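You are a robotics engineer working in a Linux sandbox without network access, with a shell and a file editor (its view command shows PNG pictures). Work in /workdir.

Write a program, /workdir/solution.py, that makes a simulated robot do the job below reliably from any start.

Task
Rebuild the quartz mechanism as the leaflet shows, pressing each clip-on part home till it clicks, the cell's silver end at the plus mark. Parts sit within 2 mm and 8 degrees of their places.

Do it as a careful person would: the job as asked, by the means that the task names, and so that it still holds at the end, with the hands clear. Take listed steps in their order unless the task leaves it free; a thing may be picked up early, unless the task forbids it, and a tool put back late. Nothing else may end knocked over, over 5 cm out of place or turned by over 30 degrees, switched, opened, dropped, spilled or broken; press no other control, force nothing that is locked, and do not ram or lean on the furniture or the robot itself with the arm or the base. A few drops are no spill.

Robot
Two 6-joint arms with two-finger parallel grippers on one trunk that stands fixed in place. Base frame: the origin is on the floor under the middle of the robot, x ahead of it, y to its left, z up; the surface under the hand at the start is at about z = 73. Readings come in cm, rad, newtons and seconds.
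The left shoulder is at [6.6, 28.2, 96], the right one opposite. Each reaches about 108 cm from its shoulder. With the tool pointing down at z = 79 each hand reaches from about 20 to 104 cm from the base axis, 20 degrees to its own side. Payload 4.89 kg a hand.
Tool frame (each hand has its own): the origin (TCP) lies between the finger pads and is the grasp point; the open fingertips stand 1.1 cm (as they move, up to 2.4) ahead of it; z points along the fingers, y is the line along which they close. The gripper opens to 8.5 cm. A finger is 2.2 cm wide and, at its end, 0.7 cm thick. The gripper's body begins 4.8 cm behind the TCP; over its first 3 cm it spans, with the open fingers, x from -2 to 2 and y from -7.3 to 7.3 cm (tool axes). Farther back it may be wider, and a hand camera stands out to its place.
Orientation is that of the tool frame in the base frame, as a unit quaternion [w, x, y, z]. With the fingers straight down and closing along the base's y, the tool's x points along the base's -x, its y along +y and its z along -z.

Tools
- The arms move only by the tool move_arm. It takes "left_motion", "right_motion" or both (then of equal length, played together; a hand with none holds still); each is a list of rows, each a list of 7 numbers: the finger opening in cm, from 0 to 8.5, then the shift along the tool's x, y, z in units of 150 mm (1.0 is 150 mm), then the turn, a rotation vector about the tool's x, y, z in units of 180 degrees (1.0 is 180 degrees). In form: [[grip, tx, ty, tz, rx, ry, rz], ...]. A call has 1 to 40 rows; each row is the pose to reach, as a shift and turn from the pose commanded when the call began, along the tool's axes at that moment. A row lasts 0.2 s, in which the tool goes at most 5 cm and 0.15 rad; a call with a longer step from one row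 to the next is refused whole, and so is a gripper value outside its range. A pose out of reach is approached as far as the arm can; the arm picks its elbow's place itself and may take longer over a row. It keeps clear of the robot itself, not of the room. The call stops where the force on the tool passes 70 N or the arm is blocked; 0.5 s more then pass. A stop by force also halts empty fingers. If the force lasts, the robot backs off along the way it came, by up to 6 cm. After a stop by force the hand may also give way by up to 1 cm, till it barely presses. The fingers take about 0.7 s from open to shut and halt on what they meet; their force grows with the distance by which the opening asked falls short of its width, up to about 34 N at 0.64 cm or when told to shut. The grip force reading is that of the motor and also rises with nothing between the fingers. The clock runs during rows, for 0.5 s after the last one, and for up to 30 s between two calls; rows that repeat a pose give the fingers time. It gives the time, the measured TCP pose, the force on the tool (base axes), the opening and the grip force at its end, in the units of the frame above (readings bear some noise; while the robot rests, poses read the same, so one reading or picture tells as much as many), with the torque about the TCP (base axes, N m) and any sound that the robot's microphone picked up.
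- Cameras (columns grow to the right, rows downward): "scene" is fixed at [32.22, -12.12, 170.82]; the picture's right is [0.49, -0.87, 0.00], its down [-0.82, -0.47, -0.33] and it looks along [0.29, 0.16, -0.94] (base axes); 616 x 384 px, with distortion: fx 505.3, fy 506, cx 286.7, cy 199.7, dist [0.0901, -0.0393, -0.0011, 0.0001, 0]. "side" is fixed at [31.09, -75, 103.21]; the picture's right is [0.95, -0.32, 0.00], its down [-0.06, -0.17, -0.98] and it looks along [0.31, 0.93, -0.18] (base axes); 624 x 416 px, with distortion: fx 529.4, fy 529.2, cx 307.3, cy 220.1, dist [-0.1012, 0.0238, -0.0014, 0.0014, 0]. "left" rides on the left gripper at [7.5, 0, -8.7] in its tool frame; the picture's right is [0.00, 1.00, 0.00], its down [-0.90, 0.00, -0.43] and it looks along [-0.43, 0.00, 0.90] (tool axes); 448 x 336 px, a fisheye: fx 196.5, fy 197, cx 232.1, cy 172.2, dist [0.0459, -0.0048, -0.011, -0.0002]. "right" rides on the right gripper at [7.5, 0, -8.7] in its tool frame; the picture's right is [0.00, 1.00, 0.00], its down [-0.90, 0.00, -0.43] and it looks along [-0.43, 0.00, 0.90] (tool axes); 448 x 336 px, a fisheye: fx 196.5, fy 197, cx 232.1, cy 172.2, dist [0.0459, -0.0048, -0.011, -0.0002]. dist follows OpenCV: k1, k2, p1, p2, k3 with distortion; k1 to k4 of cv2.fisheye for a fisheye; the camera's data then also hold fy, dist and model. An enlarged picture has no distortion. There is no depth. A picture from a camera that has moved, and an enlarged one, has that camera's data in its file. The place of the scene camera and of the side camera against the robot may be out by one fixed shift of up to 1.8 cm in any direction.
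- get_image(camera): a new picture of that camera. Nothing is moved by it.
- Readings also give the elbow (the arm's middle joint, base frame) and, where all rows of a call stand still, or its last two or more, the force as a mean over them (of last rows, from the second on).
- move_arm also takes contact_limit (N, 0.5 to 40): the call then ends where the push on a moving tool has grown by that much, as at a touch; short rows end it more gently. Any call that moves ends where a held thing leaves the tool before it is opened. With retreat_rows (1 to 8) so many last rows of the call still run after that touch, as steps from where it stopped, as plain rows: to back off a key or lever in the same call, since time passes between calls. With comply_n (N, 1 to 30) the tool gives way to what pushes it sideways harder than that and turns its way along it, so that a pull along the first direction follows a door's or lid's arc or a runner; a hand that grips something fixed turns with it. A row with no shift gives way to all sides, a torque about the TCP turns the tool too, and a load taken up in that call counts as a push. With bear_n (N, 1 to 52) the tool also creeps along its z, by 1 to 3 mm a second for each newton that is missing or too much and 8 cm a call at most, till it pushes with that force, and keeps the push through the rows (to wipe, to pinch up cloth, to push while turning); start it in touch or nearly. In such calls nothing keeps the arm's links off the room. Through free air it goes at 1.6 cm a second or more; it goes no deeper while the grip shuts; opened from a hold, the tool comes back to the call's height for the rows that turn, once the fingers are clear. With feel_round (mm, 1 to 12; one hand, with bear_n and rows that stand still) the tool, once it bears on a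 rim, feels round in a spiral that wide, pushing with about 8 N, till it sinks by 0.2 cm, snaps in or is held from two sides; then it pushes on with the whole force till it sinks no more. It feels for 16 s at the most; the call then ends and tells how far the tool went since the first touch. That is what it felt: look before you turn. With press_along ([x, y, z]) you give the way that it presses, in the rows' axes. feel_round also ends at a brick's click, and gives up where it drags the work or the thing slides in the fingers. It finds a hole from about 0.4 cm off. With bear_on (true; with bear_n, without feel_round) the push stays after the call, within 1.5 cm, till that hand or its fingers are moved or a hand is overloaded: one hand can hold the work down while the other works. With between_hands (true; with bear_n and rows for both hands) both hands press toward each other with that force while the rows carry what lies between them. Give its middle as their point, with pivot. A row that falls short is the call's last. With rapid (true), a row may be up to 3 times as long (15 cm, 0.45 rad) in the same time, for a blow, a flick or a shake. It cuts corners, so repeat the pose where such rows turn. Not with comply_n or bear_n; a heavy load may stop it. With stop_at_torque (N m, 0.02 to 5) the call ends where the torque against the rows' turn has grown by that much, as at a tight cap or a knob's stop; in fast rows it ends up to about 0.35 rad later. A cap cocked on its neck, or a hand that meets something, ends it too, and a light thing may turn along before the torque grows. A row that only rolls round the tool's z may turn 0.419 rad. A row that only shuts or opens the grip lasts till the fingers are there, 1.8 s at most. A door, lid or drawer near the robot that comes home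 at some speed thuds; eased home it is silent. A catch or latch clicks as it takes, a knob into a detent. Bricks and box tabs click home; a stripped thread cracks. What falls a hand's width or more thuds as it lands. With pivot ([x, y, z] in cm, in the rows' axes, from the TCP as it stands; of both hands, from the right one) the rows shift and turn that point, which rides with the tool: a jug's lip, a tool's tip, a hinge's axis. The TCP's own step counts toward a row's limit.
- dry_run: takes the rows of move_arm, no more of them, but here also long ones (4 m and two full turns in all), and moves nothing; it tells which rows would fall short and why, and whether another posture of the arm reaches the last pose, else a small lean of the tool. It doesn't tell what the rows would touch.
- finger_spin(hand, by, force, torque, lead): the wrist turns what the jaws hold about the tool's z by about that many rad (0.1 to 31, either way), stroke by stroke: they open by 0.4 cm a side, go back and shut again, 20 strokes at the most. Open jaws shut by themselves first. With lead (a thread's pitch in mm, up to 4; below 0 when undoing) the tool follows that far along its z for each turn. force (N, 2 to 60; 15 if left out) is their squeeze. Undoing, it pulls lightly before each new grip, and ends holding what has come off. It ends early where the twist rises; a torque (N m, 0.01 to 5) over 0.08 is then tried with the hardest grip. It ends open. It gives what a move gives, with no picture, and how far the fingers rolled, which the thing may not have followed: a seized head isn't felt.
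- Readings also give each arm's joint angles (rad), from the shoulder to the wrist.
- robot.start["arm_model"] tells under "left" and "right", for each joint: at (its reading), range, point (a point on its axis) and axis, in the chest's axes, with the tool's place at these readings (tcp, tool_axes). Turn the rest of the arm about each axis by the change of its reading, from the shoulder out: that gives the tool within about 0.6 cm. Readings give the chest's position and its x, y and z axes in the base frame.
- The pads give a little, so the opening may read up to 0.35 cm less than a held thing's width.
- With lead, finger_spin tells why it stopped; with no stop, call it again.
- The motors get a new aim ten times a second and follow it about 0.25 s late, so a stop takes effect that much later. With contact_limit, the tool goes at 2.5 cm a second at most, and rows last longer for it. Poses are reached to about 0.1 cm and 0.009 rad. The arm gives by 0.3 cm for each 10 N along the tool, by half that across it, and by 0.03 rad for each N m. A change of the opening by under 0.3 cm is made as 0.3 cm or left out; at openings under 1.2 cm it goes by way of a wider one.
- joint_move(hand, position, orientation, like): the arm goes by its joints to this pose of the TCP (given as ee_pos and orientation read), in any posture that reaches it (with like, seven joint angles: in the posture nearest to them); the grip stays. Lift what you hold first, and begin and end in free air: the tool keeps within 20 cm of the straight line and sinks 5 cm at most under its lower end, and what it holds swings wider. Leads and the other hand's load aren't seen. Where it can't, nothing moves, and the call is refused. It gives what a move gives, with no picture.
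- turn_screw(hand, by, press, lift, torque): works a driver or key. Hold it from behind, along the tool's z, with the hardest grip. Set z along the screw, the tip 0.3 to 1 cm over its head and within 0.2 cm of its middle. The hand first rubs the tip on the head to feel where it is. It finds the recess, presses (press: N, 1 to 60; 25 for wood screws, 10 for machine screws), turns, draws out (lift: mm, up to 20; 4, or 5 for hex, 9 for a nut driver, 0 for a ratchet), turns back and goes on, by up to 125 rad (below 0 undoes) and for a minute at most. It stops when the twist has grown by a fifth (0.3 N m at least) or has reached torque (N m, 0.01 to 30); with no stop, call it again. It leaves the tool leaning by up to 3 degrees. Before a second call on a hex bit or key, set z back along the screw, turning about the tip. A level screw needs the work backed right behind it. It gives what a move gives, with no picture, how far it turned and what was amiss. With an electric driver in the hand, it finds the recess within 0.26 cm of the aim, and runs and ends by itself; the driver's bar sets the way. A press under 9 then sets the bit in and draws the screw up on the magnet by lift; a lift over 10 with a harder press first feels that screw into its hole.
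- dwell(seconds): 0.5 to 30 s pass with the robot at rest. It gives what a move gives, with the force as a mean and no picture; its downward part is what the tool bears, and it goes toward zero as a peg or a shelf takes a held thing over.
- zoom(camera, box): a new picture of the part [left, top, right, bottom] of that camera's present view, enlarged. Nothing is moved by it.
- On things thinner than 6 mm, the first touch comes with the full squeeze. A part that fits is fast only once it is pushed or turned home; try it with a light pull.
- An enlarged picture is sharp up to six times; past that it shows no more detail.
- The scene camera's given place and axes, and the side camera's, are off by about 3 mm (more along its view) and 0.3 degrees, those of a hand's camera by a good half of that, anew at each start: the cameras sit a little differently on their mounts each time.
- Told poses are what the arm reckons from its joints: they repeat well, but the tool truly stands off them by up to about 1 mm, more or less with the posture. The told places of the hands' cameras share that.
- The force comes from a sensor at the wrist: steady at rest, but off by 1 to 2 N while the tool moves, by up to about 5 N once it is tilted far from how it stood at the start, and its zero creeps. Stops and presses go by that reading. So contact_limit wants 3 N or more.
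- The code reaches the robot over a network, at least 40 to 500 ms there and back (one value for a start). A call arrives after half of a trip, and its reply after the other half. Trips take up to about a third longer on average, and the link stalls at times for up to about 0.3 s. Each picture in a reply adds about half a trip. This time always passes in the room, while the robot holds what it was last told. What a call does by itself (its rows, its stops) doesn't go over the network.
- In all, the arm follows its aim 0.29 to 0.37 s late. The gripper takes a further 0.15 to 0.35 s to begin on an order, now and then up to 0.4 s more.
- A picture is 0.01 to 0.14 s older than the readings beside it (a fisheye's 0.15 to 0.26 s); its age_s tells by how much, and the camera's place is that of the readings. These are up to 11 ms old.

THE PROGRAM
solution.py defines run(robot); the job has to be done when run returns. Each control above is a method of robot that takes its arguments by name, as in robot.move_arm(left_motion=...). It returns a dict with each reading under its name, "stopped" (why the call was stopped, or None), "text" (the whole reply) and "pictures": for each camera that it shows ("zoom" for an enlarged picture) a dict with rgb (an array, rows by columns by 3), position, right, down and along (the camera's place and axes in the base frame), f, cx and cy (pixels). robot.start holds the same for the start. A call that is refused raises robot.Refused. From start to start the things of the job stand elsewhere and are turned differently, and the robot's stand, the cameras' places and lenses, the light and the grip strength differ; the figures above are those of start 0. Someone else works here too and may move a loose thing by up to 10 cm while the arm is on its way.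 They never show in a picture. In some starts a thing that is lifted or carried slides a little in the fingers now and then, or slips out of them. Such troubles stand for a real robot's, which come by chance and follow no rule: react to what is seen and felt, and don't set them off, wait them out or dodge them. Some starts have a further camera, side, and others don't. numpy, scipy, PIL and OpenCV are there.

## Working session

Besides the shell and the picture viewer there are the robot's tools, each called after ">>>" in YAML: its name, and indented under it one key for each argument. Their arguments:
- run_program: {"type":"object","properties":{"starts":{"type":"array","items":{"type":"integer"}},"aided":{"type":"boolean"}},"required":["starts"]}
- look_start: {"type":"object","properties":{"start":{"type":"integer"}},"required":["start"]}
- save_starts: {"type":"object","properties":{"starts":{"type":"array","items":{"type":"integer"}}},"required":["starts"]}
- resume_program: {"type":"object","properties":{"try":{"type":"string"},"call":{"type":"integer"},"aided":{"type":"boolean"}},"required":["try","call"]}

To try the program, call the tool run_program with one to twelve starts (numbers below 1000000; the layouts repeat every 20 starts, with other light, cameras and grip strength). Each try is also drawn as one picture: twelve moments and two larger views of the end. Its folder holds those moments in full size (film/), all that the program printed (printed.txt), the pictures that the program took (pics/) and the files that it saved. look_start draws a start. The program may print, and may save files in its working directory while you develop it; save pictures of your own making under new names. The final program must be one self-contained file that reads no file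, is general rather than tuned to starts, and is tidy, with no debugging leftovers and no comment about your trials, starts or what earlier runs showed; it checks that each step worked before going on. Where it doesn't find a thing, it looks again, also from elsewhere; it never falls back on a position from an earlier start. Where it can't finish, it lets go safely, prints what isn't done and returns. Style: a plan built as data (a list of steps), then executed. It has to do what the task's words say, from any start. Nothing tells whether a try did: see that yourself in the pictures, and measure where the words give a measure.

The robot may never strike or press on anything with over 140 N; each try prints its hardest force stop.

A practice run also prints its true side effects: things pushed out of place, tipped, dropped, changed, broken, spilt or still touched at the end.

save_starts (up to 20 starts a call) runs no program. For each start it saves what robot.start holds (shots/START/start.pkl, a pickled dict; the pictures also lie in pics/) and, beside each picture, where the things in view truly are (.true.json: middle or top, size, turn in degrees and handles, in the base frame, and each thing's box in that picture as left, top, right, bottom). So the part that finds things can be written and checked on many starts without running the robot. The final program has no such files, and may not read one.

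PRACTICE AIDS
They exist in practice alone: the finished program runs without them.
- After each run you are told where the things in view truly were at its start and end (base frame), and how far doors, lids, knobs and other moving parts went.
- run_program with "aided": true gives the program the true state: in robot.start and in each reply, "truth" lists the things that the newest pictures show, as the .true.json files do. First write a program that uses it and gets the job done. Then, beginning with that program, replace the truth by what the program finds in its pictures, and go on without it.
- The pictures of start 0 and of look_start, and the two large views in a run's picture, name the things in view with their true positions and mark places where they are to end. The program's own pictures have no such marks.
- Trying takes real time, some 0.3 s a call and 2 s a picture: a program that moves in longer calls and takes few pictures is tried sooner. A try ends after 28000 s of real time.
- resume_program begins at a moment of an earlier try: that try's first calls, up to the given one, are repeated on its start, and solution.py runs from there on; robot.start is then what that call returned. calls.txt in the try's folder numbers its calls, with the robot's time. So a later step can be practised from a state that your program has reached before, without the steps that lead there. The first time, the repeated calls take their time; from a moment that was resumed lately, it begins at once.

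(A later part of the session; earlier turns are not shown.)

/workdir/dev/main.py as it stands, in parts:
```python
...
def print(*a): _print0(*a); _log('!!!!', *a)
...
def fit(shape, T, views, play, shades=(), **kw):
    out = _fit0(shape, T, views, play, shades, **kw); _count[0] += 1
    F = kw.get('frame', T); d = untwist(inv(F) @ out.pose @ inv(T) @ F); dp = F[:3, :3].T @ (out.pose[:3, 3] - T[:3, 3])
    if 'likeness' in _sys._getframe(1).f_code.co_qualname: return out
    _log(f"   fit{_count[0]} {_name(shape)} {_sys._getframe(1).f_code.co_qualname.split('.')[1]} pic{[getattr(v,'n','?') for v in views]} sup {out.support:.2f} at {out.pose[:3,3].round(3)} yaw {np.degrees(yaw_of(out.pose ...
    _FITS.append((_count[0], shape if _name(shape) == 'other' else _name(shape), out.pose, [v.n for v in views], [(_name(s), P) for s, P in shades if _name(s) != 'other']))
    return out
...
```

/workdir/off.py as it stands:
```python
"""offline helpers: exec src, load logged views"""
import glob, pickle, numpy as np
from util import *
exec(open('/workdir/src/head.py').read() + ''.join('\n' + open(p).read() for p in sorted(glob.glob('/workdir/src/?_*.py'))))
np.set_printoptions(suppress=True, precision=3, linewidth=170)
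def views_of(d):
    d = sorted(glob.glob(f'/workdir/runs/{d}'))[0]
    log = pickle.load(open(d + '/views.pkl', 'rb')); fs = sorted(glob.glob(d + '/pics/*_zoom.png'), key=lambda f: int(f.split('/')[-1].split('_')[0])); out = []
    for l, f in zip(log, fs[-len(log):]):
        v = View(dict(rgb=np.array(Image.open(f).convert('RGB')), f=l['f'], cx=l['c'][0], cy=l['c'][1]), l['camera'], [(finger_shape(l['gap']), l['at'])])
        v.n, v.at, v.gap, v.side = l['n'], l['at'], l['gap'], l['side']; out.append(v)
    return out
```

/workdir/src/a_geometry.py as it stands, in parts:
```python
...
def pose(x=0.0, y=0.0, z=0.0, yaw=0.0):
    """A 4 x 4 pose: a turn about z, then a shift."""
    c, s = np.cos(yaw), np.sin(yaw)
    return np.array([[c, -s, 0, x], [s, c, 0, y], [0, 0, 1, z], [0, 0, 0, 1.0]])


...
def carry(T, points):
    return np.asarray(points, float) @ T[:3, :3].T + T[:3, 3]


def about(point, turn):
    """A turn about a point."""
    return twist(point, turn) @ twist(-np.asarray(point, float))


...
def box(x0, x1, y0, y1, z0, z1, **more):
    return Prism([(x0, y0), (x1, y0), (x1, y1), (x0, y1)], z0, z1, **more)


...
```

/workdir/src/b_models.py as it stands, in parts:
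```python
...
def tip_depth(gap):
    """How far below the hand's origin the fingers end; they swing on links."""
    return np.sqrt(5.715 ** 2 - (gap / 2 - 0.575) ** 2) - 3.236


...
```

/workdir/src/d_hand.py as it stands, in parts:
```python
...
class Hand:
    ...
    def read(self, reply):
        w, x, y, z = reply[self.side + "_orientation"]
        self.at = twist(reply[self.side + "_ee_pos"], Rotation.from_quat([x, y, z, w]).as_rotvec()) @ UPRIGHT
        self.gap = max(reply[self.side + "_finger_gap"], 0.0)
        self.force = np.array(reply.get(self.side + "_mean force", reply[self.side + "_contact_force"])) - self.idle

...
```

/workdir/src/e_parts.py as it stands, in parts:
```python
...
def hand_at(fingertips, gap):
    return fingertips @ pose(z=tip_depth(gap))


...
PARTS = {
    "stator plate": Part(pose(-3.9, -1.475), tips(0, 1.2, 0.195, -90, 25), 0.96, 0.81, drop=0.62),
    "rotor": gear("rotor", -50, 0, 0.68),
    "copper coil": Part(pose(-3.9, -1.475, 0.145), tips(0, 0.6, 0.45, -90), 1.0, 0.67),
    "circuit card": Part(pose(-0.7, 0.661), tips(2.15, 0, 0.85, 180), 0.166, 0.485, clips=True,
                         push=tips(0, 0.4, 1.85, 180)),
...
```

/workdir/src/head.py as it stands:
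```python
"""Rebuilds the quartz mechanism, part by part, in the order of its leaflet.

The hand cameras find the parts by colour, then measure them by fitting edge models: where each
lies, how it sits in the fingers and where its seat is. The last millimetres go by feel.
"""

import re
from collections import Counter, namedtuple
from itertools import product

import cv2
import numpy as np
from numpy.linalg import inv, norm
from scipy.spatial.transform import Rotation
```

```bash
cd /workdir && grep "gold contact measure_held" runs/032_start28/log.txt | sed -n 1,28p | cut -c1-150; grep "housing measure_housing" runs/032_start28/log.txt | cut -c1-120; python3 show.py 032_start28 p309 p313 p315 p337 032_start26 p273 p275; grep "HELD gold" runs/032_start26/log.txt
```

```text
   fit279 gold contact measure_held pic[309] sup 0.39 at [69.43   2.919 79.669] yaw -90.3 d [ 0.04  0.   -0.  ] r [-0.2 -0.  -0.1]
   fit280 gold contact measure_held pic[309] sup 0.51 at [69.45   3.033 79.666] yaw -90.3 d [ 0.02 -0.05 -0.01] r [-1.5  0.1 -0.1]
   fit281 gold contact measure_held pic[309] sup 0.54 at [69.452  3.044 79.666] yaw -90.3 d [ 0.02  0.   -0.  ] r [ 0.4  0.1 -0. ]
   fit282 gold contact measure_held pic[309] sup 0.50 at [69.453  3.053 79.666] yaw -90.2 d [0.02 0.06 0.  ] r [2.4 0.1 0.1]
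   fit283 gold contact measure_held pic[309] sup 0.29 at [69.449  3.196 79.672] yaw -90.1 d [ 0.02 -0.03 -0.  ] r [-1.8  0.   0.1]
   fit284 gold contact measure_held pic[309] sup 0.65 at [69.402  3.045 79.697] yaw -89.9 d [-0.11  0.01 -0.07] r [-0.1  8.3 -0. ]
   fit285 gold contact measure_held pic[309] sup 0.60 at [69.401  3.043 79.7  ] yaw -89.9 d [-0.02  0.01 -0.01] r [-0.   2.3 -0. ]
   fit286 gold contact measure_held pic[311] sup 0.51 at [67.407  4.93  75.46 ] yaw -90.3 d [ 0.01 -0.01 -0.01] r [-0.9  0.   0.1]
   fit287 gold contact measure_held pic[311] sup 0.53 at [67.408  4.966 75.459] yaw -90.3 d [ 0.01  0.01 -0.  ] r [0.2 0.1 0.1]
   fit288 gold contact measure_held pic[311] sup 0.55 at [67.421  5.045 75.46 ] yaw -90.3 d [-0. -0. -0.] r [-0.   0.1  0.1]
   fit289 gold contact measure_held pic[311] sup 0.54 at [67.422  5.048 75.459] yaw -90.2 d [-0.    0.06  0.  ] r [2.2 0.1 0.1]
   fit290 gold contact measure_held pic[311] sup 0.74 at [67.406  5.212 75.469] yaw -90.3 d [ 0.01 -0.05 -0.  ] r [-0.7 -0.   0. ]
   fit291 gold contact measure_held pic[311] sup 0.16 at [67.196  5.015 75.424] yaw -90.0 d [-0.02  0.   -0.01] r [  2.5 -14.2   0.1]
   fit292 gold contact measure_held pic[311] sup 0.40 at [67.149  5.029 75.284] yaw -90.0 d [-0.04  0.   -0.16] r [ 1.5 -2.1  0.3]
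   fit293 gold contact measure_held pic[313] sup 0.37 at [69.392  3.89  79.631] yaw -90.3 d [ 0.02 -0.01 -0.  ] r [-0.9 -0.   0. ]
   fit294 gold contact measure_held pic[313] sup 0.51 at [69.409  3.984 79.63 ] yaw -90.4 d [ 0.   -0.04 -0.01] r [-1.6 -0.  -0. ]
   fit295 gold contact measure_held pic[313] sup 0.55 at [69.411  3.992 79.63 ] yaw -90.3 d [-0.    0.01  0.  ] r [0.4 0.  0.1]
   fit296 gold contact measure_held pic[313] sup 0.47 at [69.412  4.002 79.629] yaw -90.3 d [-0.    0.06  0.  ] r [2.3 0.  0.1]
   fit297 gold contact measure_held pic[313] sup 0.57 at [69.41   4.168 79.639] yaw -90.2 d [ 0.   -0.04 -0.  ] r [-0.6 -0.   0.2]
   fit298 gold contact measure_held pic[313] sup 0.00 at [70.414  3.966 79.605] yaw -90.2 d [0. 0. 0.] r [ 0. -0.  0.]
   fit299 gold contact measure_held pic[313] sup 0.00 at [70.225  3.967 79.614] yaw -90.2 d [0. 0. 0.] r [-0.  0.  0.]
   fit300 gold contact measure_held pic[315] sup 0.47 at [67.39   4.982 75.454] yaw -90.1 d [ 0.02 -0.   -0.  ] r [-0.8 -0.  -0.1]
   fit301 gold contact measure_held pic[315] sup 0.48 at [67.402  5.072 75.451] yaw -90.1 d [ 0.01 -0.03 -0.  ] r [-1.3 -0.1  0. ]
   fit302 gold contact measure_held pic[315] sup 0.84 at [67.412  5.102 75.449] yaw -90.0 d [ 0.  0. -0.] r [-0.   0.1  0.1]
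   fit303 gold contact measure_held pic[315] sup 0.81 at [67.411  5.103 75.448] yaw -90.0 d [ 0.    0.06 -0.  ] r [2.2 0.  0. ]
   fit304 gold contact measure_held pic[315] sup 0.49 at [67.398  5.228 75.453] yaw -90.1 d [ 0.02 -0.   -0.  ] r [ 0.5 -0.  -0.1]
   fit305 gold contact measure_held pic[315] sup 0.00 at [68.219  5.361 75.414] yaw -90.0 d [0. 0. 0.] r [ 0. -0. -0.]
   fit306 gold contact measure_held pic[315] sup 0.00 at [68.173  4.902 75.423] yaw -90.0 d [0. 0. 0.] r [-0.  0.  0.]
   fit113 housing measure_housing pic[28] sup 0.77 at [63.987  7.764 74.401] yaw -90.1 d [-0.02  0.08 -0.07] r [-0.   0.
   fit123 housing measure_housing pic[42, 41] sup 0.76 at [64.081  7.744 74.397] yaw -89.9 d [ 0.02  0.09 -0.07] r [-0.1
   fit132 housing measure_housing pic[66, 65] sup 0.70 at [63.985  7.777 74.435] yaw -90.1 d [-0.02  0.07 -0.03] r [-0.1
   fit143 housing measure_housing pic[85, 84] sup 0.74 at [64.017  7.726 74.427] yaw -90.1 d [ 0.01  0.03 -0.04] r [-0. 
   fit154 housing measure_housing pic[106, 105] sup 0.65 at [64.032  7.752 74.425] yaw -90.1 d [ 0.05 -0.02 -0.04] r [-0
   fit165 housing measure_housing pic[128, 127] sup 0.72 at [63.932  7.759 74.467] yaw -90.1 d [ 0.01  0.04 -0.  ] r [-0
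   fit176 housing measure_housing pic[148, 147] sup 0.71 at [63.935  7.72  74.443] yaw -90.1 d [-0.01  0.01 -0.03] r [-0
   fit187 housing measure_housing pic[167, 166] sup 0.73 at [63.996  7.772 74.443] yaw -90.3 d [-0.03  0.03 -0.03] r [-0
   fit198 housing measure_housing pic[188, 187] sup 0.79 at [63.974  7.805 74.438] yaw -90.1 d [ 0.02  0.04 -0.03] r [-0
   fit241 housing measure_housing pic[242, 241] sup 0.66 at [63.995  7.779 74.432] yaw -90.1 d [-0.    0.   -0.04] r [-0
   fit252 housing measure_housing pic[262, 261] sup 0.73 at [64.011  7.783 74.399] yaw -90.1 d [-0.    0.07 -0.07] r [-0
   fit271 housing measure_housing pic[287, 286] sup 0.73 at [64.07   7.758 74.398] yaw -90.2 d [ 0.02  0.02 -0.07] r [-0
   fit307 housing measure_housing pic[316, 315] sup 0.75 at [64.079  7.734 74.417] yaw -90.0 d [-0.02  0.01 -0.05] r [-0
   fit322 housing measure_housing pic[340, 339] sup 0.37 at [64.039  7.453 74.512] yaw -89.9 d [-0.03 -0.04  0.04] r [ 0
   fit323 housing measure_housing pic[340, 339] sup 0.39 at [64.212  7.386 74.551] yaw -87.6 d [ 0.01 -0.04  0.08] r [ 0
   fit338 housing measure_housing pic[346, 345] sup 0.39 at [64.016  7.525 74.514] yaw -89.9 d [ 0.01 -0.02  0.04] r [0.
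   fit339 housing measure_housing pic[346, 345] sup 0.40 at [64.164  7.464 74.51 ] yaw -87.7 d [0.   0.   0.04] r [-0.  
   fit354 housing measure_housing pic[352, 351] sup 0.43 at [64.349  7.688 74.532] yaw -89.6 d [ 0.03 -0.02  0.06] r [0.
   fit365 housing measure_housing pic[374, 373] sup 0.50 at [64.321  7.647 74.468] yaw -89.5 d [-0.03 -0.   -0.  ] r [-0
   fit372 housing measure_housing pic[382, 381] sup 0.49 at [64.319  7.661 74.472] yaw -89.5 d [-0.01 -0.    0.  ] r [ 0
   fit379 housing measure_housing pic[390, 389] sup 0.49 at [64.307  7.67  74.465] yaw -89.6 d [-0.01 -0.01 -0.  ] r [-0
   fit386 housing measure_housing pic[398, 397] sup 0.48 at [64.31   7.654 74.462] yaw -89.6 d [-0.02 -0.   -0.01] r [-0
   fit393 housing measure_housing pic[406, 405] sup 0.47 at [64.329  7.661 74.462] yaw -89.5 d [-0.01 -0.01 -0.01] r [-0
   HELD gold contact [ 0.307  0.132 -3.819] change [ 0.004  0.001 -0.002] tilt [ 0.1 -4.2] sup 0.94 pic 275
   HELD gold contact [ 0.316  0.142 -3.818] change [0.008 0.01  0.002] tilt [ 0.  -4.5] sup 0.78 pic 277Traceback (most recent call last):
  File "/workdir/show.py", line 20, in <module>
    if a[0]=='p': ims.append(overlay(V[int(a[1:])],None,None))
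                                     ~^^^^^^^^^^^^
KeyError: 273
```

```bash
cd /workdir && python3 show.py 032_start28 p309 281 297 p315 p337 032_start26 p275
```

```text
(no output)
```

View /workdir/v/a.png

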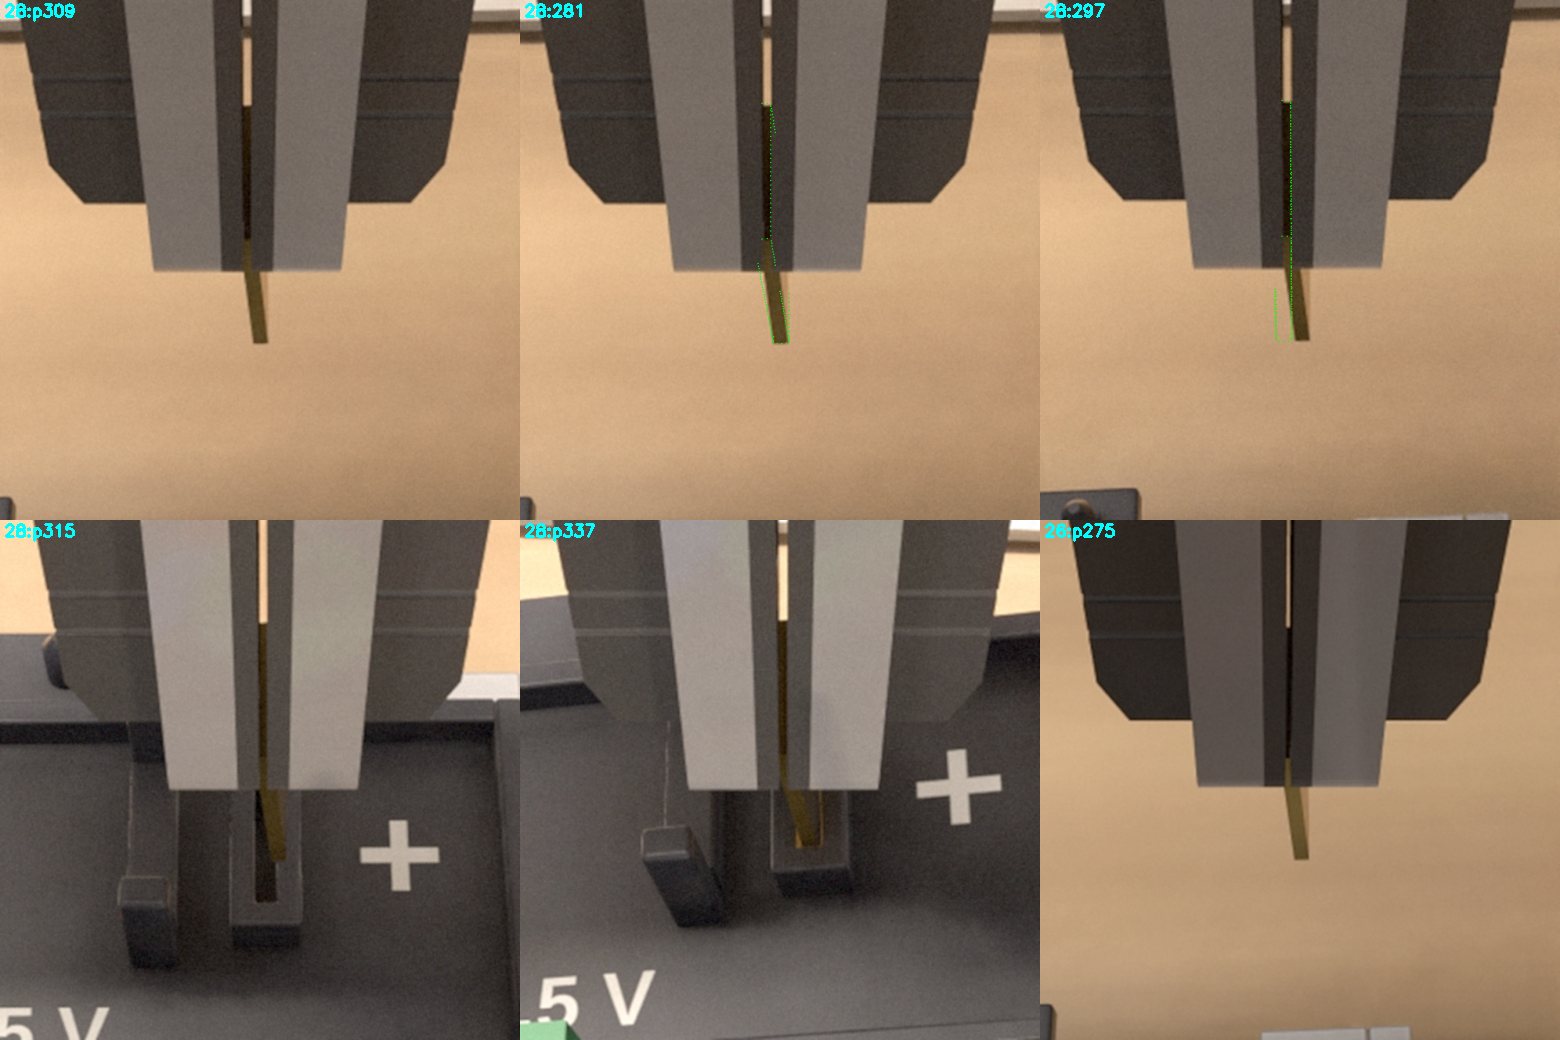

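```bash
cd /workdir
cat > m37.py <<'E'
"""contact in-hand fits with the foot only"""
from off import *
import re,sys
FOOT=[box(-0.064,0.064,-0.6,0.6,0.18,1.36)]
def measure(name,v,held,shape):
    pads=v.at@pose(z=0.2-tip_depth(v.gap))
    starts=[v.at@held@about((0,0,1.55),(0,t,0)) for t in (-0.08,-0.04,0,0.04,0.08)]
    fs=[fit(shape,T,[v],[0.1,0.05,0.03,0.03,0.02,0.01],frame=pads) for T in starts]
    return [(inv(v.at)@f.pose,f.support) for f in fs]
for d in sorted(glob.glob('runs/027*')+glob.glob('runs/03[12]*')):
    L=[(m[1],int(m[2])) for m in re.finditer(r'HELD (\w+ contact) .* pic (\d+)',open(d+'/log.txt').read())]
    if not L: continue
    V={v.n:v for v in views_of(d[5:])}
    for name in ('silver contact','gold contact'):
        out=[]
        for nm,n in [l for l in L if l[0]==name][:4]:
            part=PARTS[name]; held=inv(hand_at(part.grip,part.width))@part.hang
            r=measure(name,V[n],held,FOOT); T,s=max(r,key=lambda x:x[1]); foot=carry(T,(0,0,0.18))
            rival=max([x[1] for x in r if abs(carry(x[0],(0,0,.18))[1]-foot[1])>0.05],default=0)
            out.append(f"{n}: x{foot[0]:.2f} y{foot[1]:+.3f} t{np.degrees(T[1,2]):+.0f} s{s:.2f}/{rival:.2f} g{V[n].gap:.2f}")
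        print(d[5:],name[:4],' | '.join(out))
E
python3 m37.py
```

```text
027_start11 silv 289: x0.24 y-0.110 t+3 s0.79/0.46 g0.12 | 291: x0.31 y+0.020 t-0 s0.52/0.46 g0.12 | 293: x0.24 y-0.124 t+4 s0.81/0.32 g0.12 | 295: x0.29 y-0.126 t+4 s0.65/0.50 g0.12
027_start11 gold 
027_start13 silv 252: x0.28 y-0.107 t+4 s0.88/0.28 g0.11 | 254: x0.30 y-0.112 t+4 s0.64/0.41 g0.11 | 267: x0.31 y-0.046 t+2 s0.55/0.31 g0.20 | 269: x0.31 y-0.056 t+2 s0.46/0.28 g0.20
027_start13 gold 
027_start14 silv 245: x0.34 y-0.112 t+4 s0.92/0.45 g0.12 | 247: x0.31 y-0.086 t+2 s0.72/0.57 g0.12
027_start14 gold 267: x0.32 y+0.113 t-4 s0.72/0.56 g0.12 | 269: x0.34 y+0.118 t-4 s0.82/0.46 g0.12
027_start16 silv 249: x0.30 y-0.111 t+3 s0.79/0.24 g0.12 | 251: x0.31 y-0.110 t+3 s0.69/0.34 g0.12
027_start16 gold 276: x0.31 y+0.095 t-3 s0.78/0.33 g0.12 | 278: x0.29 y+0.116 t-4 s0.83/0.53 g0.12 | 292: x0.28 y+0.114 t-3 s0.64/0.40 g0.21 | 294: x0.32 y+0.104 t-3 s0.63/0.46 g0.21
027_start17 silv 367: x0.34 y-0.110 t+3 s0.79/0.35 g0.12 | 369: x0.34 y-0.119 t+4 s0.79/0.40 g0.12
027_start17 gold 390: x0.32 y+0.122 t-4 s0.89/0.53 g0.12 | 392: x0.33 y+0.121 t-4 s0.89/0.55 g0.12
027_start18 silv 248: x0.31 y-0.124 t+4 s0.96/0.55 g0.12 | 250: x0.32 y+0.033 t-0 s0.78/0.67 g0.12 | 252: x0.34 y-0.122 t+4 s0.91/0.52 g0.12 | 254: x0.30 y+0.034 t-0 s0.73/0.67 g0.12
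027_start18 gold 278: x0.32 y+0.098 t-4 s0.92/0.51 g0.16 | 280: x0.31 y+0.104 t-4 s0.83/0.72 g0.16
027_start19 silv 247: x0.31 y-0.113 t+4 s0.76/0.36 g0.15 | 249: x0.32 y-0.113 t+4 s0.64/0.29 g0.15
027_start19 gold 273: x0.28 y+0.144 t-4 s0.91/0.41 g0.15 | 275: x0.29 y+0.137 t-4 s0.92/0.43 g0.15
027_start4 silv 251: x0.27 y-0.091 t+3 s0.79/0.27 g0.14 | 253: x0.28 y-0.099 t+4 s0.61/0.32 g0.14
027_start4 gold 278: x0.32 y+0.109 t-3 s0.83/0.46 g0.14 | 280: x0.33 y+0.121 t-3 s0.81/0.38 g0.14
031_start20 silv 250: x0.31 y-0.116 t+4 s0.94/0.52 g0.16 | 252: x0.31 y-0.116 t+4 s0.76/0.54 g0.16 | 254: x0.31 y-0.115 t+4 s0.93/0.51 g0.16 | 256: x0.32 y-0.113 t+4 s0.79/0.50 g0.16
031_start20 gold 277: x0.30 y+0.138 t-5 s0.86/0.38 g0.16 | 279: x0.30 y+0.135 t-5 s0.76/0.40 g0.16 | 281: x0.30 y+0.135 t-5 s0.76/0.39 g0.16 | 283: x0.31 y+0.138 t-5 s0.76/0.41 g0.16
031_start21 silv 281: x0.31 y-0.143 t+4 s0.87/0.32 g0.16 | 283: x0.31 y-0.137 t+4 s0.55/0.38 g0.16
031_start21 gold 307: x0.31 y+0.096 t-4 s0.78/0.10 g0.13 | 309: x0.32 y+0.112 t-4 s0.72/0.16 g0.13
031_start22 silv 250: x0.30 y-0.109 t+4 s0.77/0.33 g0.16 | 252: x0.31 y-0.108 t+4 s0.68/0.51 g0.16 | 254: x0.30 y-0.111 t+4 s0.75/0.29 g0.16 | 256: x0.30 y-0.116 t+4 s0.71/0.45 g0.12
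031_start22 gold 276: x0.32 y+0.117 t-4 s0.73/0.42 g0.12 | 278: x0.32 y-0.030 t-0 s0.61/0.52 g0.12
031_start23 silv 287: x0.31 y-0.125 t+4 s0.81/0.30 g0.15 | 289: x0.27 y-0.126 t+5 s0.65/0.39 g0.15
031_start23 gold 
031_start27 silv 257: x0.31 y-0.114 t+4 s0.72/0.53 g0.13 | 259: x0.31 y-0.127 t+4 s0.53/0.38 g0.13
031_start27 gold 280: x0.31 y+0.127 t-4 s0.93/0.33 g0.16 | 282: x0.32 y+0.116 t-3 s0.84/0.51 g0.16
031_start29 silv 244: x0.31 y-0.123 t+5 s0.77/0.27 g0.12 | 246: x0.32 y-0.131 t+5 s0.61/0.53 g0.12
031_start29 gold 269: x0.27 y+0.112 t-4 s0.85/0.33 g0.12 | 271: x0.27 y+0.118 t-5 s0.87/0.49 g0.12
031_start30 silv 415: x0.31 y-0.105 t+3 s0.86/0.53 g0.12 | 417: x0.27 y-0.111 t+3 s0.76/0.50 g0.12
031_start30 gold 443: x0.28 y+0.109 t-4 s0.79/0.43 g0.12 | 445: x0.29 y+0.116 t-4 s0.81/0.74 g0.12
031_start33 silv 248: x0.29 y-0.106 t+4 s0.88/0.14 g0.11 | 250: x0.29 y-0.113 t+4 s0.73/0.52 g0.11
031_start33 gold 276: x0.30 y+0.117 t-4 s0.82/0.23 g0.11 | 278: x0.32 y+0.138 t-5 s0.65/0.36 g0.11
032_start11 silv 249: x0.32 y-0.121 t+4 s0.84/0.29 g0.12 | 251: x0.28 y+0.077 t-1 s0.60/0.46 g0.12
032_start11 gold 275: x0.30 y+0.055 t-2 s0.78/0.40 g0.12 | 277: x0.31 y+0.053 t+0 s0.77/0.53 g0.12
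032_start12 silv 252: x0.28 y-0.111 t+4 s0.79/0.37 g0.12 | 254: x0.29 y-0.111 t+4 s0.70/0.42 g0.12
032_start12 gold 275: x0.33 y+0.090 t-2 s0.86/0.40 g0.12 | 277: x0.32 y+0.065 t-1 s0.81/0.45 g0.12
032_start17 silv 289: x0.34 y-0.124 t+4 s0.78/0.39 g0.12 | 291: x0.35 y-0.131 t+4 s0.80/0.50 g0.12
032_start17 gold 314: x0.31 y+0.108 t-3 s0.92/0.56 g0.12 | 316: x0.31 y+0.118 t-4 s0.90/0.39 g0.12
032_start25 silv 259: x0.29 y-0.110 t+4 s0.59/0.26 g0.12 | 261: x0.35 y-0.122 t+4 s0.55/0.36 g0.12
032_start25 gold 282: x0.33 y+0.077 t-3 s0.79/0.22 g0.12 | 284: x0.32 y+0.091 t-4 s0.65/0.52 g0.12
032_start26 silv 248: x0.27 y-0.127 t+4 s0.84/0.30 g0.12 | 250: x0.27 y-0.134 t+5 s0.39/0.35 g0.12 | 252: x0.26 y-0.126 t+4 s0.81/0.22 g0.12 | 254: x0.30 y-0.026 t+0 s0.47/0.46 g0.12
032_start26 gold 275: x0.31 y+0.120 t-4 s0.86/0.38 g0.12 | 277: x0.32 y+0.096 t-2 s0.74/0.33 g0.12
032_start28 silv 284: x0.33 y-0.111 t+4 s0.92/0.49 g0.13 | 286: x0.33 y-0.118 t+4 s0.66/0.38 g0.13
032_start28 gold 309: x0.30 y+0.106 t-4 s0.81/0.41 g0.17 | 311: x0.31 y+0.113 t-4 s0.79/0.62 g0.17 | 313: x0.30 y+0.117 t-4 s0.90/0.47 g0.17 | 315: x0.29 y+0.125 t-5 s0.86/0.59 g0.17
```

```bash
cd /workdir && python3 - <<'E'
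import glob,re,numpy as np
n=0
for d in sorted(glob.glob('runs/027*')+glob.glob('runs/029*')+glob.glob('runs/03*')):
    L=open(d+'/log.txt').read().splitlines()
    for a,b in zip(L,L[1:]+['']):
        m=re.match(r'\s+HELD (.*?) \[.*change \[(.*?)\] tilt \[(.*?)\] sup (\S+) pic (\d+)',a)
        if not m or 'contact' in m[1]: continue
        n+=1
        ch=np.array(m[2].split(),float); t=re.match(r'\s+TRUE .*\] (\S+) inhand \[(.*?)\] seen \[(.*?)\]',b)
        e=np.array(t[2].split(),float)-np.array(t[3].split(),float) if t else np.zeros(3)
        if np.abs(e).max()>.17 or np.abs(ch).max()>.17 or (t and float(t[1])>4): print(d[5:],m[1],'pic',m[5],'change',ch,'tilt',m[3],'sup',m[4],'| true tilt',t and t[1],'err',e.round(2))
print(n)
E
```

```text
027_start11 stator plate pic 39 change [-0.008  0.012 -0.007] tilt 18.2  0.  sup 0.84 | true tilt 1 err [0.   0.68 0.02]
027_start11 stator plate pic 41 change [ 0.007  0.003 -0.   ] tilt 18. -0. sup 0.86 | true tilt 0 err [-0.05  0.7   0.08]
027_start11 bridge plate pic 265 change [-0.001  0.006  0.004] tilt -0.3 -0.1 sup 0.86 | true tilt 1 err [0.01 0.64 0.12]
027_start11 bridge plate pic 267 change [ 0.002 -0.006  0.005] tilt -0.3 -0.1 sup 0.76 | true tilt 1 err [0.01 0.57 0.09]
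027_start12 stator plate pic 39 change [-0.026  0.027 -0.   ] tilt 18.1 -0.1 sup 0.86 | true tilt 0 err [-0.05  0.71  0.07]
027_start12 stator plate pic 41 change [0.009 0.006 0.002] tilt 17.8 -0.1 sup 0.93 | true tilt 0 err [0.01 0.69 0.06]
027_start13 stator plate pic 39 change [-0.005  0.025  0.005] tilt 17.8 -0.1 sup 0.8 | true tilt 0 err [-0.04  0.64  0.09]
027_start13 stator plate pic 41 change [ 0.008 -0.006  0.003] tilt 17.8 -0.1 sup 0.79 | true tilt 1 err [-0.05  0.68  0.04]
027_start13 circuit card pic 102 change [ 0.01  -0.     0.005] tilt -0.1  0.1 sup 0.98 | true tilt 0 err [0.01 0.21 0.07]
027_start13 bridge plate pic 225 change [-0.018 -0.002 -0.004] tilt -0.3  0.  sup 0.85 | true tilt 1 err [0.   0.64 0.1 ]
027_start13 bridge plate pic 227 change [-0.001  0.012  0.007] tilt -0.1  0.  sup 0.75 | true tilt 1 err [0.02 0.57 0.05]
027_start14 stator plate pic 39 change [ 0.025 -0.021  0.   ] tilt 17.9  0.  sup 0.86 | true tilt 0 err [-0.01  0.76 -0.01]
027_start14 stator plate pic 41 change [ 0.009 -0.002  0.012] tilt 17.8  0.  sup 0.93 | true tilt 0 err [-0.02  0.72 -0.02]
027_start14 bridge plate pic 221 change [-0.063  0.029  0.009] tilt -0.1 -0.1 sup 0.79 | true tilt 1 err [0.05 0.57 0.09]
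027_start14 bridge plate pic 223 change [-0.003 -0.006  0.002] tilt -0.3 -0.1 sup 0.72 | true tilt 1 err [0.   0.59 0.1 ]
027_start14 hanger plate pic 318 change [ 0.    -0.006  0.002] tilt -0.  0. sup 0.87 | true tilt 1 err [-1.04  0.12 -0.02]
027_start14 hanger plate pic 320 change [ 0.012 -0.002 -0.005] tilt 0.3 0.  sup 0.88 | true tilt 0 err [-1.04  0.03  0.02]
027_start15 stator plate pic 39 change [ 0.024  0.022 -0.006] tilt 18.2 -0.  sup 0.9 | true tilt 0 err [-0.09  0.76  0.02]
027_start15 stator plate pic 41 change [ 0.01   0.003 -0.001] tilt 18.1 -0.  sup 0.88 | true tilt 0 err [-0.03  0.72  0.03]
027_start16 stator plate pic 39 change [-0.019  0.005 -0.004] tilt 18.2 -0.  sup 0.79 | true tilt 0 err [-0.02  0.73  0.03]
027_start16 stator plate pic 41 change [ 0.009 -0.007  0.001] tilt 18.  0. sup 0.84 | true tilt 0 err [-0.1   0.75  0.04]
027_start16 circuit card pic 106 change [0.01  0.002 0.008] tilt -0.4  0.2 sup 0.93 | true tilt 0 err [-0.08  0.18 -0.06]
027_start16 bridge plate pic 225 change [-0.11  -0.022  0.003] tilt -0.1  0.  sup 0.73 | true tilt 1 err [0.03 0.65 0.12]
027_start16 bridge plate pic 227 change [0.009 0.002 0.001] tilt -0.   0.1 sup 0.69 | true tilt 1 err [-0.01  0.66  0.11]
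027_start17 stator plate pic 44 change [-0.01   0.014 -0.008] tilt 18.3  0.  sup 0.82 | true tilt 0 err [-0.07  0.72  0.03]
027_start17 stator plate pic 46 change [ 0.005  0.006 -0.001] tilt 18.1 -0.  sup 0.91 | true tilt 0 err [-0.04  0.77  0.08]
027_start17 circuit card pic 109 change [-0.001  0.    -0.001] tilt -0.1 -0.2 sup 0.98 | true tilt 0 err [-0.08  0.2   0.  ]
027_start17 white gear pic 168 change [ 0.003 -0.    -0.004] tilt -0.5  0.  sup 0.86 | true tilt 1 err [-0.18 -0.03  0.05]
027_start17 bridge plate pic 344 change [-0.024  0.002  0.015] tilt -0.1 -0.1 sup 0.95 | true tilt 1 err [0.01 0.62 0.04]
027_start17 bridge plate pic 346 change [ 0.004 -0.005  0.003] tilt -0.1 -0.1 sup 0.86 | true tilt 0 err [0.06 0.61 0.05]
027_start17 hanger plate pic 441 change [-0.003  0.009 -0.001] tilt  0. -0. sup 0.92 | true tilt 1 err [-1.01  0.02  0.05]
027_start17 hanger plate pic 443 change [ 0.003  0.003 -0.001] tilt  0.1 -0.  sup 0.94 | true tilt 1 err [-1.    0.02  0.04]
027_start17 red cell pic 499 change [-0.067  0.002  0.008] tilt  0.6 -0.  sup 0.77 | true tilt 8 err [-0.06  0.04  0.07]
027_start17 red cell pic 501 change [0.014 0.003 0.008] tilt 0.5 0.  sup 0.82 | true tilt 8 err [-0.14 -0.01  0.08]
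027_start18 stator plate pic 39 change [-0.032  0.014 -0.002] tilt 18.1  0.  sup 0.82 | true tilt 0 err [0.01 0.76 0.02]
027_start18 stator plate pic 41 change [ 0.012 -0.004 -0.   ] tilt 18.3 -0.1 sup 0.79 | true tilt 0 err [ 0.02  0.72 -0.01]
027_start18 bridge plate pic 224 change [-0.031 -0.023  0.018] tilt 0.3 0.  sup 0.81 | true tilt 1 err [0.06 0.6  0.05]
027_start18 bridge plate pic 226 change [ 0.009 -0.01   0.011] tilt 0.6 0.  sup 0.67 | true tilt 1 err [0.05 0.63 0.03]
027_start18 hanger plate pic 330 change [-0.01  -0.021 -0.001] tilt 0.1 0.  sup 0.65 | true tilt 2 err [-0.94  0.02  0.03]
027_start18 hanger plate pic 332 change [-0.007  0.004 -0.001] tilt 0.2 0.  sup 0.75 | true tilt 2 err [-0.96  0.02  0.02]
027_start19 stator plate pic 39 change [-0.041  0.034  0.002] tilt 18. -0. sup 0.85 | true tilt 0 err [-0.08  0.72  0.  ]
027_start19 stator plate pic 41 change [ 0.008 -0.     0.003] tilt 17.8 -0.  sup 0.89 | true tilt 0 err [-0.05  0.73  0.06]
027_start19 circuit card pic 101 change [-0.014 -0.018  0.008] tilt -0.2  0.1 sup 0.96 | true tilt 1 err [-0.02  0.25 -0.06]
027_start19 circuit card pic 103 change [0.012 0.005 0.005] tilt -0.3  0.2 sup 0.97 | true tilt 0 err [-0.09  0.26 -0.02]
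027_start19 bridge plate pic 220 change [-0.044  0.01   0.003] tilt -0.4 -0.1 sup 0.96 | true tilt 1 err [0.08 0.62 0.09]
027_start19 bridge plate pic 222 change [ 0.006 -0.002  0.002] tilt -0.4 -0.1 sup 0.9 | true tilt 1 err [0.09 0.57 0.05]
027_start19 hanger plate pic 326 change [-0.061  0.024  0.004] tilt -0. -0. sup 0.69 | true tilt 1 err [-1.01  0.05 -0.02]
027_start19 hanger plate pic 328 change [ 0.015  0.006 -0.005] tilt  0.5 -0.  sup 0.7 | true tilt 2 err [-1.   -0.02  0.03]
027_start19 red cell pic 385 change [-0.004 -0.003 -0.015] tilt -0.8  0.  sup 0.75 | true tilt 15 err [-0.02 -0.06  0.  ]
027_start19 red cell pic 387 change [-0.01  -0.003 -0.008] tilt -0.7  0.  sup 0.8 | true tilt 15 err [ 0.   -0.02  0.  ]
027_start4 stator plate pic 39 change [-0.018  0.045  0.006] tilt 17.9  0.1 sup 0.72 | true tilt 0 err [-0.04  0.71  0.08]
027_start4 stator plate pic 41 change [ 0.018 -0.007 -0.004] tilt 17.8  0.  sup 0.79 | true tilt 0 err [-0.07  0.7   0.04]
027_start4 bridge plate pic 224 change [-0.068  0.01   0.004] tilt -0.5 -0.1 sup 0.85 | true tilt 1 err [-0.03  0.61  0.07]
027_start4 bridge plate pic 226 change [0.003 0.    0.003] tilt -0.6 -0.1 sup 0.74 | true tilt 2 err [0.04 0.66 0.15]
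027_start4 hanger plate pic 329 change [-0.051  0.009  0.005] tilt -0.2 -0.  sup 0.81 | true tilt 1 err [-1.06 -0.03  0.02]
027_start4 hanger plate pic 331 change [ 0.013  0.007 -0.004] tilt  0.1 -0.  sup 0.85 | true tilt 1 err [-1.08 -0.01  0.04]Traceback (most recent call last):
  File "<stdin>", line 4, in <module>
FileNotFoundError: [Errno 2] No such file or directory: 'runs/029_start17/log.txt'
```

```bash
cd /workdir && python3 - <<'E'
import glob,re,numpy as np
n=0
for f in sorted(glob.glob('runs/027*/log.txt')+glob.glob('runs/03*/log.txt')):
    for a in open(f):
        m=re.match(r'\s+HELD (.*?) \[.*change \[(.*?)\] tilt \[(.*?)\] sup (\S+) pic (\d+)',a)
        if not m or 'contact' in m[1]: continue
        n+=1
        ch=np.array(m[2].split(),float)
        if np.abs(ch).max()>.125 or float(m[4])<.48: print(f[5:-8],m[1],'pic',m[5],'change',ch,'tilt',m[3],'sup',m[4])
print(n)
E
```

```text
027_start16 rotor pic 62 change [ 0.002 -0.004 -0.   ] tilt  0.2 -0.  sup 0.44
030_start11 smoky cover pic 254 change [ 0.491 -0.08  -0.316] tilt  0.4 -0.  sup 0.74
030_start17 copper coil pic 267 change [0.036 0.026 0.013] tilt -0.8  0.  sup 0.47
031_start21 rotor pic 63 change [ 0.003 -0.012 -0.001] tilt  0.3 -0.  sup 0.4
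031_start26 bridge plate pic 225 change [0.013 0.047 0.002] tilt 0.2 0.  sup 0.39
031_start26 bridge plate pic 253 change [-0.013  0.022 -0.001] tilt 0.1 0.  sup 0.44
031_start26 bridge plate pic 280 change [-0.019  0.006  0.007] tilt 0.3 0.  sup 0.4
031_start26 bridge plate pic 307 change [-0.019  0.015  0.003] tilt 0.4 0.  sup 0.39
031_start26 bridge plate pic 334 change [-0.047  0.004  0.007] tilt 0.6 0.  sup 0.34
031_start26 bridge plate pic 336 change [0.009 0.009 0.007] tilt 0.9 0.  sup 0.46
031_start28 stator plate pic 41 change [ 0.184 -0.008  0.5  ] tilt 17.1 -0.2 sup 0.83
031_start30 yellow gear pic 252 change [ 0.094 -0.003  0.   ] tilt -0.4  0.  sup 0.43
031_start30 yellow gear pic 254 change [-0.309 -0.004 -0.409] tilt 0.1 0.  sup 0.78
031_start30 yellow gear pic 256 change [-0.002  0.    -0.001] tilt -0.4  0.  sup 0.45
031_start30 yellow gear pic 258 change [-0.33  -0.    -0.448] tilt  0.3 -0.  sup 0.81
031_start30 yellow gear pic 262 change [0.004 0.005 0.   ] tilt -0.5  0.  sup 0.44
031_start30 yellow gear pic 264 change [-0.31  -0.01  -0.406] tilt 0. 0. sup 0.74
031_start30 yellow gear pic 266 change [-0.004 -0.007  0.   ] tilt -0.5  0.  sup 0.46
031_start30 yellow gear pic 268 change [-0.319 -0.002 -0.426] tilt  0.1 -0.  sup 0.79
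031_start30 blue gear pic 285 change [ 0.115  0.002 -0.002] tilt  0.1 -0.  sup 0.44
031_start30 red gear pic 366 change [ 0.14   0.008 -0.001] tilt -0.4 -0.  sup 0.41
031_start30 red gear pic 368 change [-0.005 -0.005 -0.001] tilt -0.4 -0.  sup 0.44
031_start33 blue gear pic 164 change [0.163 0.006 0.001] tilt  0.6 -0.  sup 0.49
032_start25 stator plate pic 45 change [ 0.122 -0.01  -0.157] tilt -24.6  -0.1 sup 0.77
032_start28 red gear pic 239 change [ 0.051  0.005 -0.002] tilt  0.1 -0.  sup 0.47
032_start35 white gear pic 129 change [-0.181  0.017 -0.001] tilt 0.2 0.  sup 0.51
719
```

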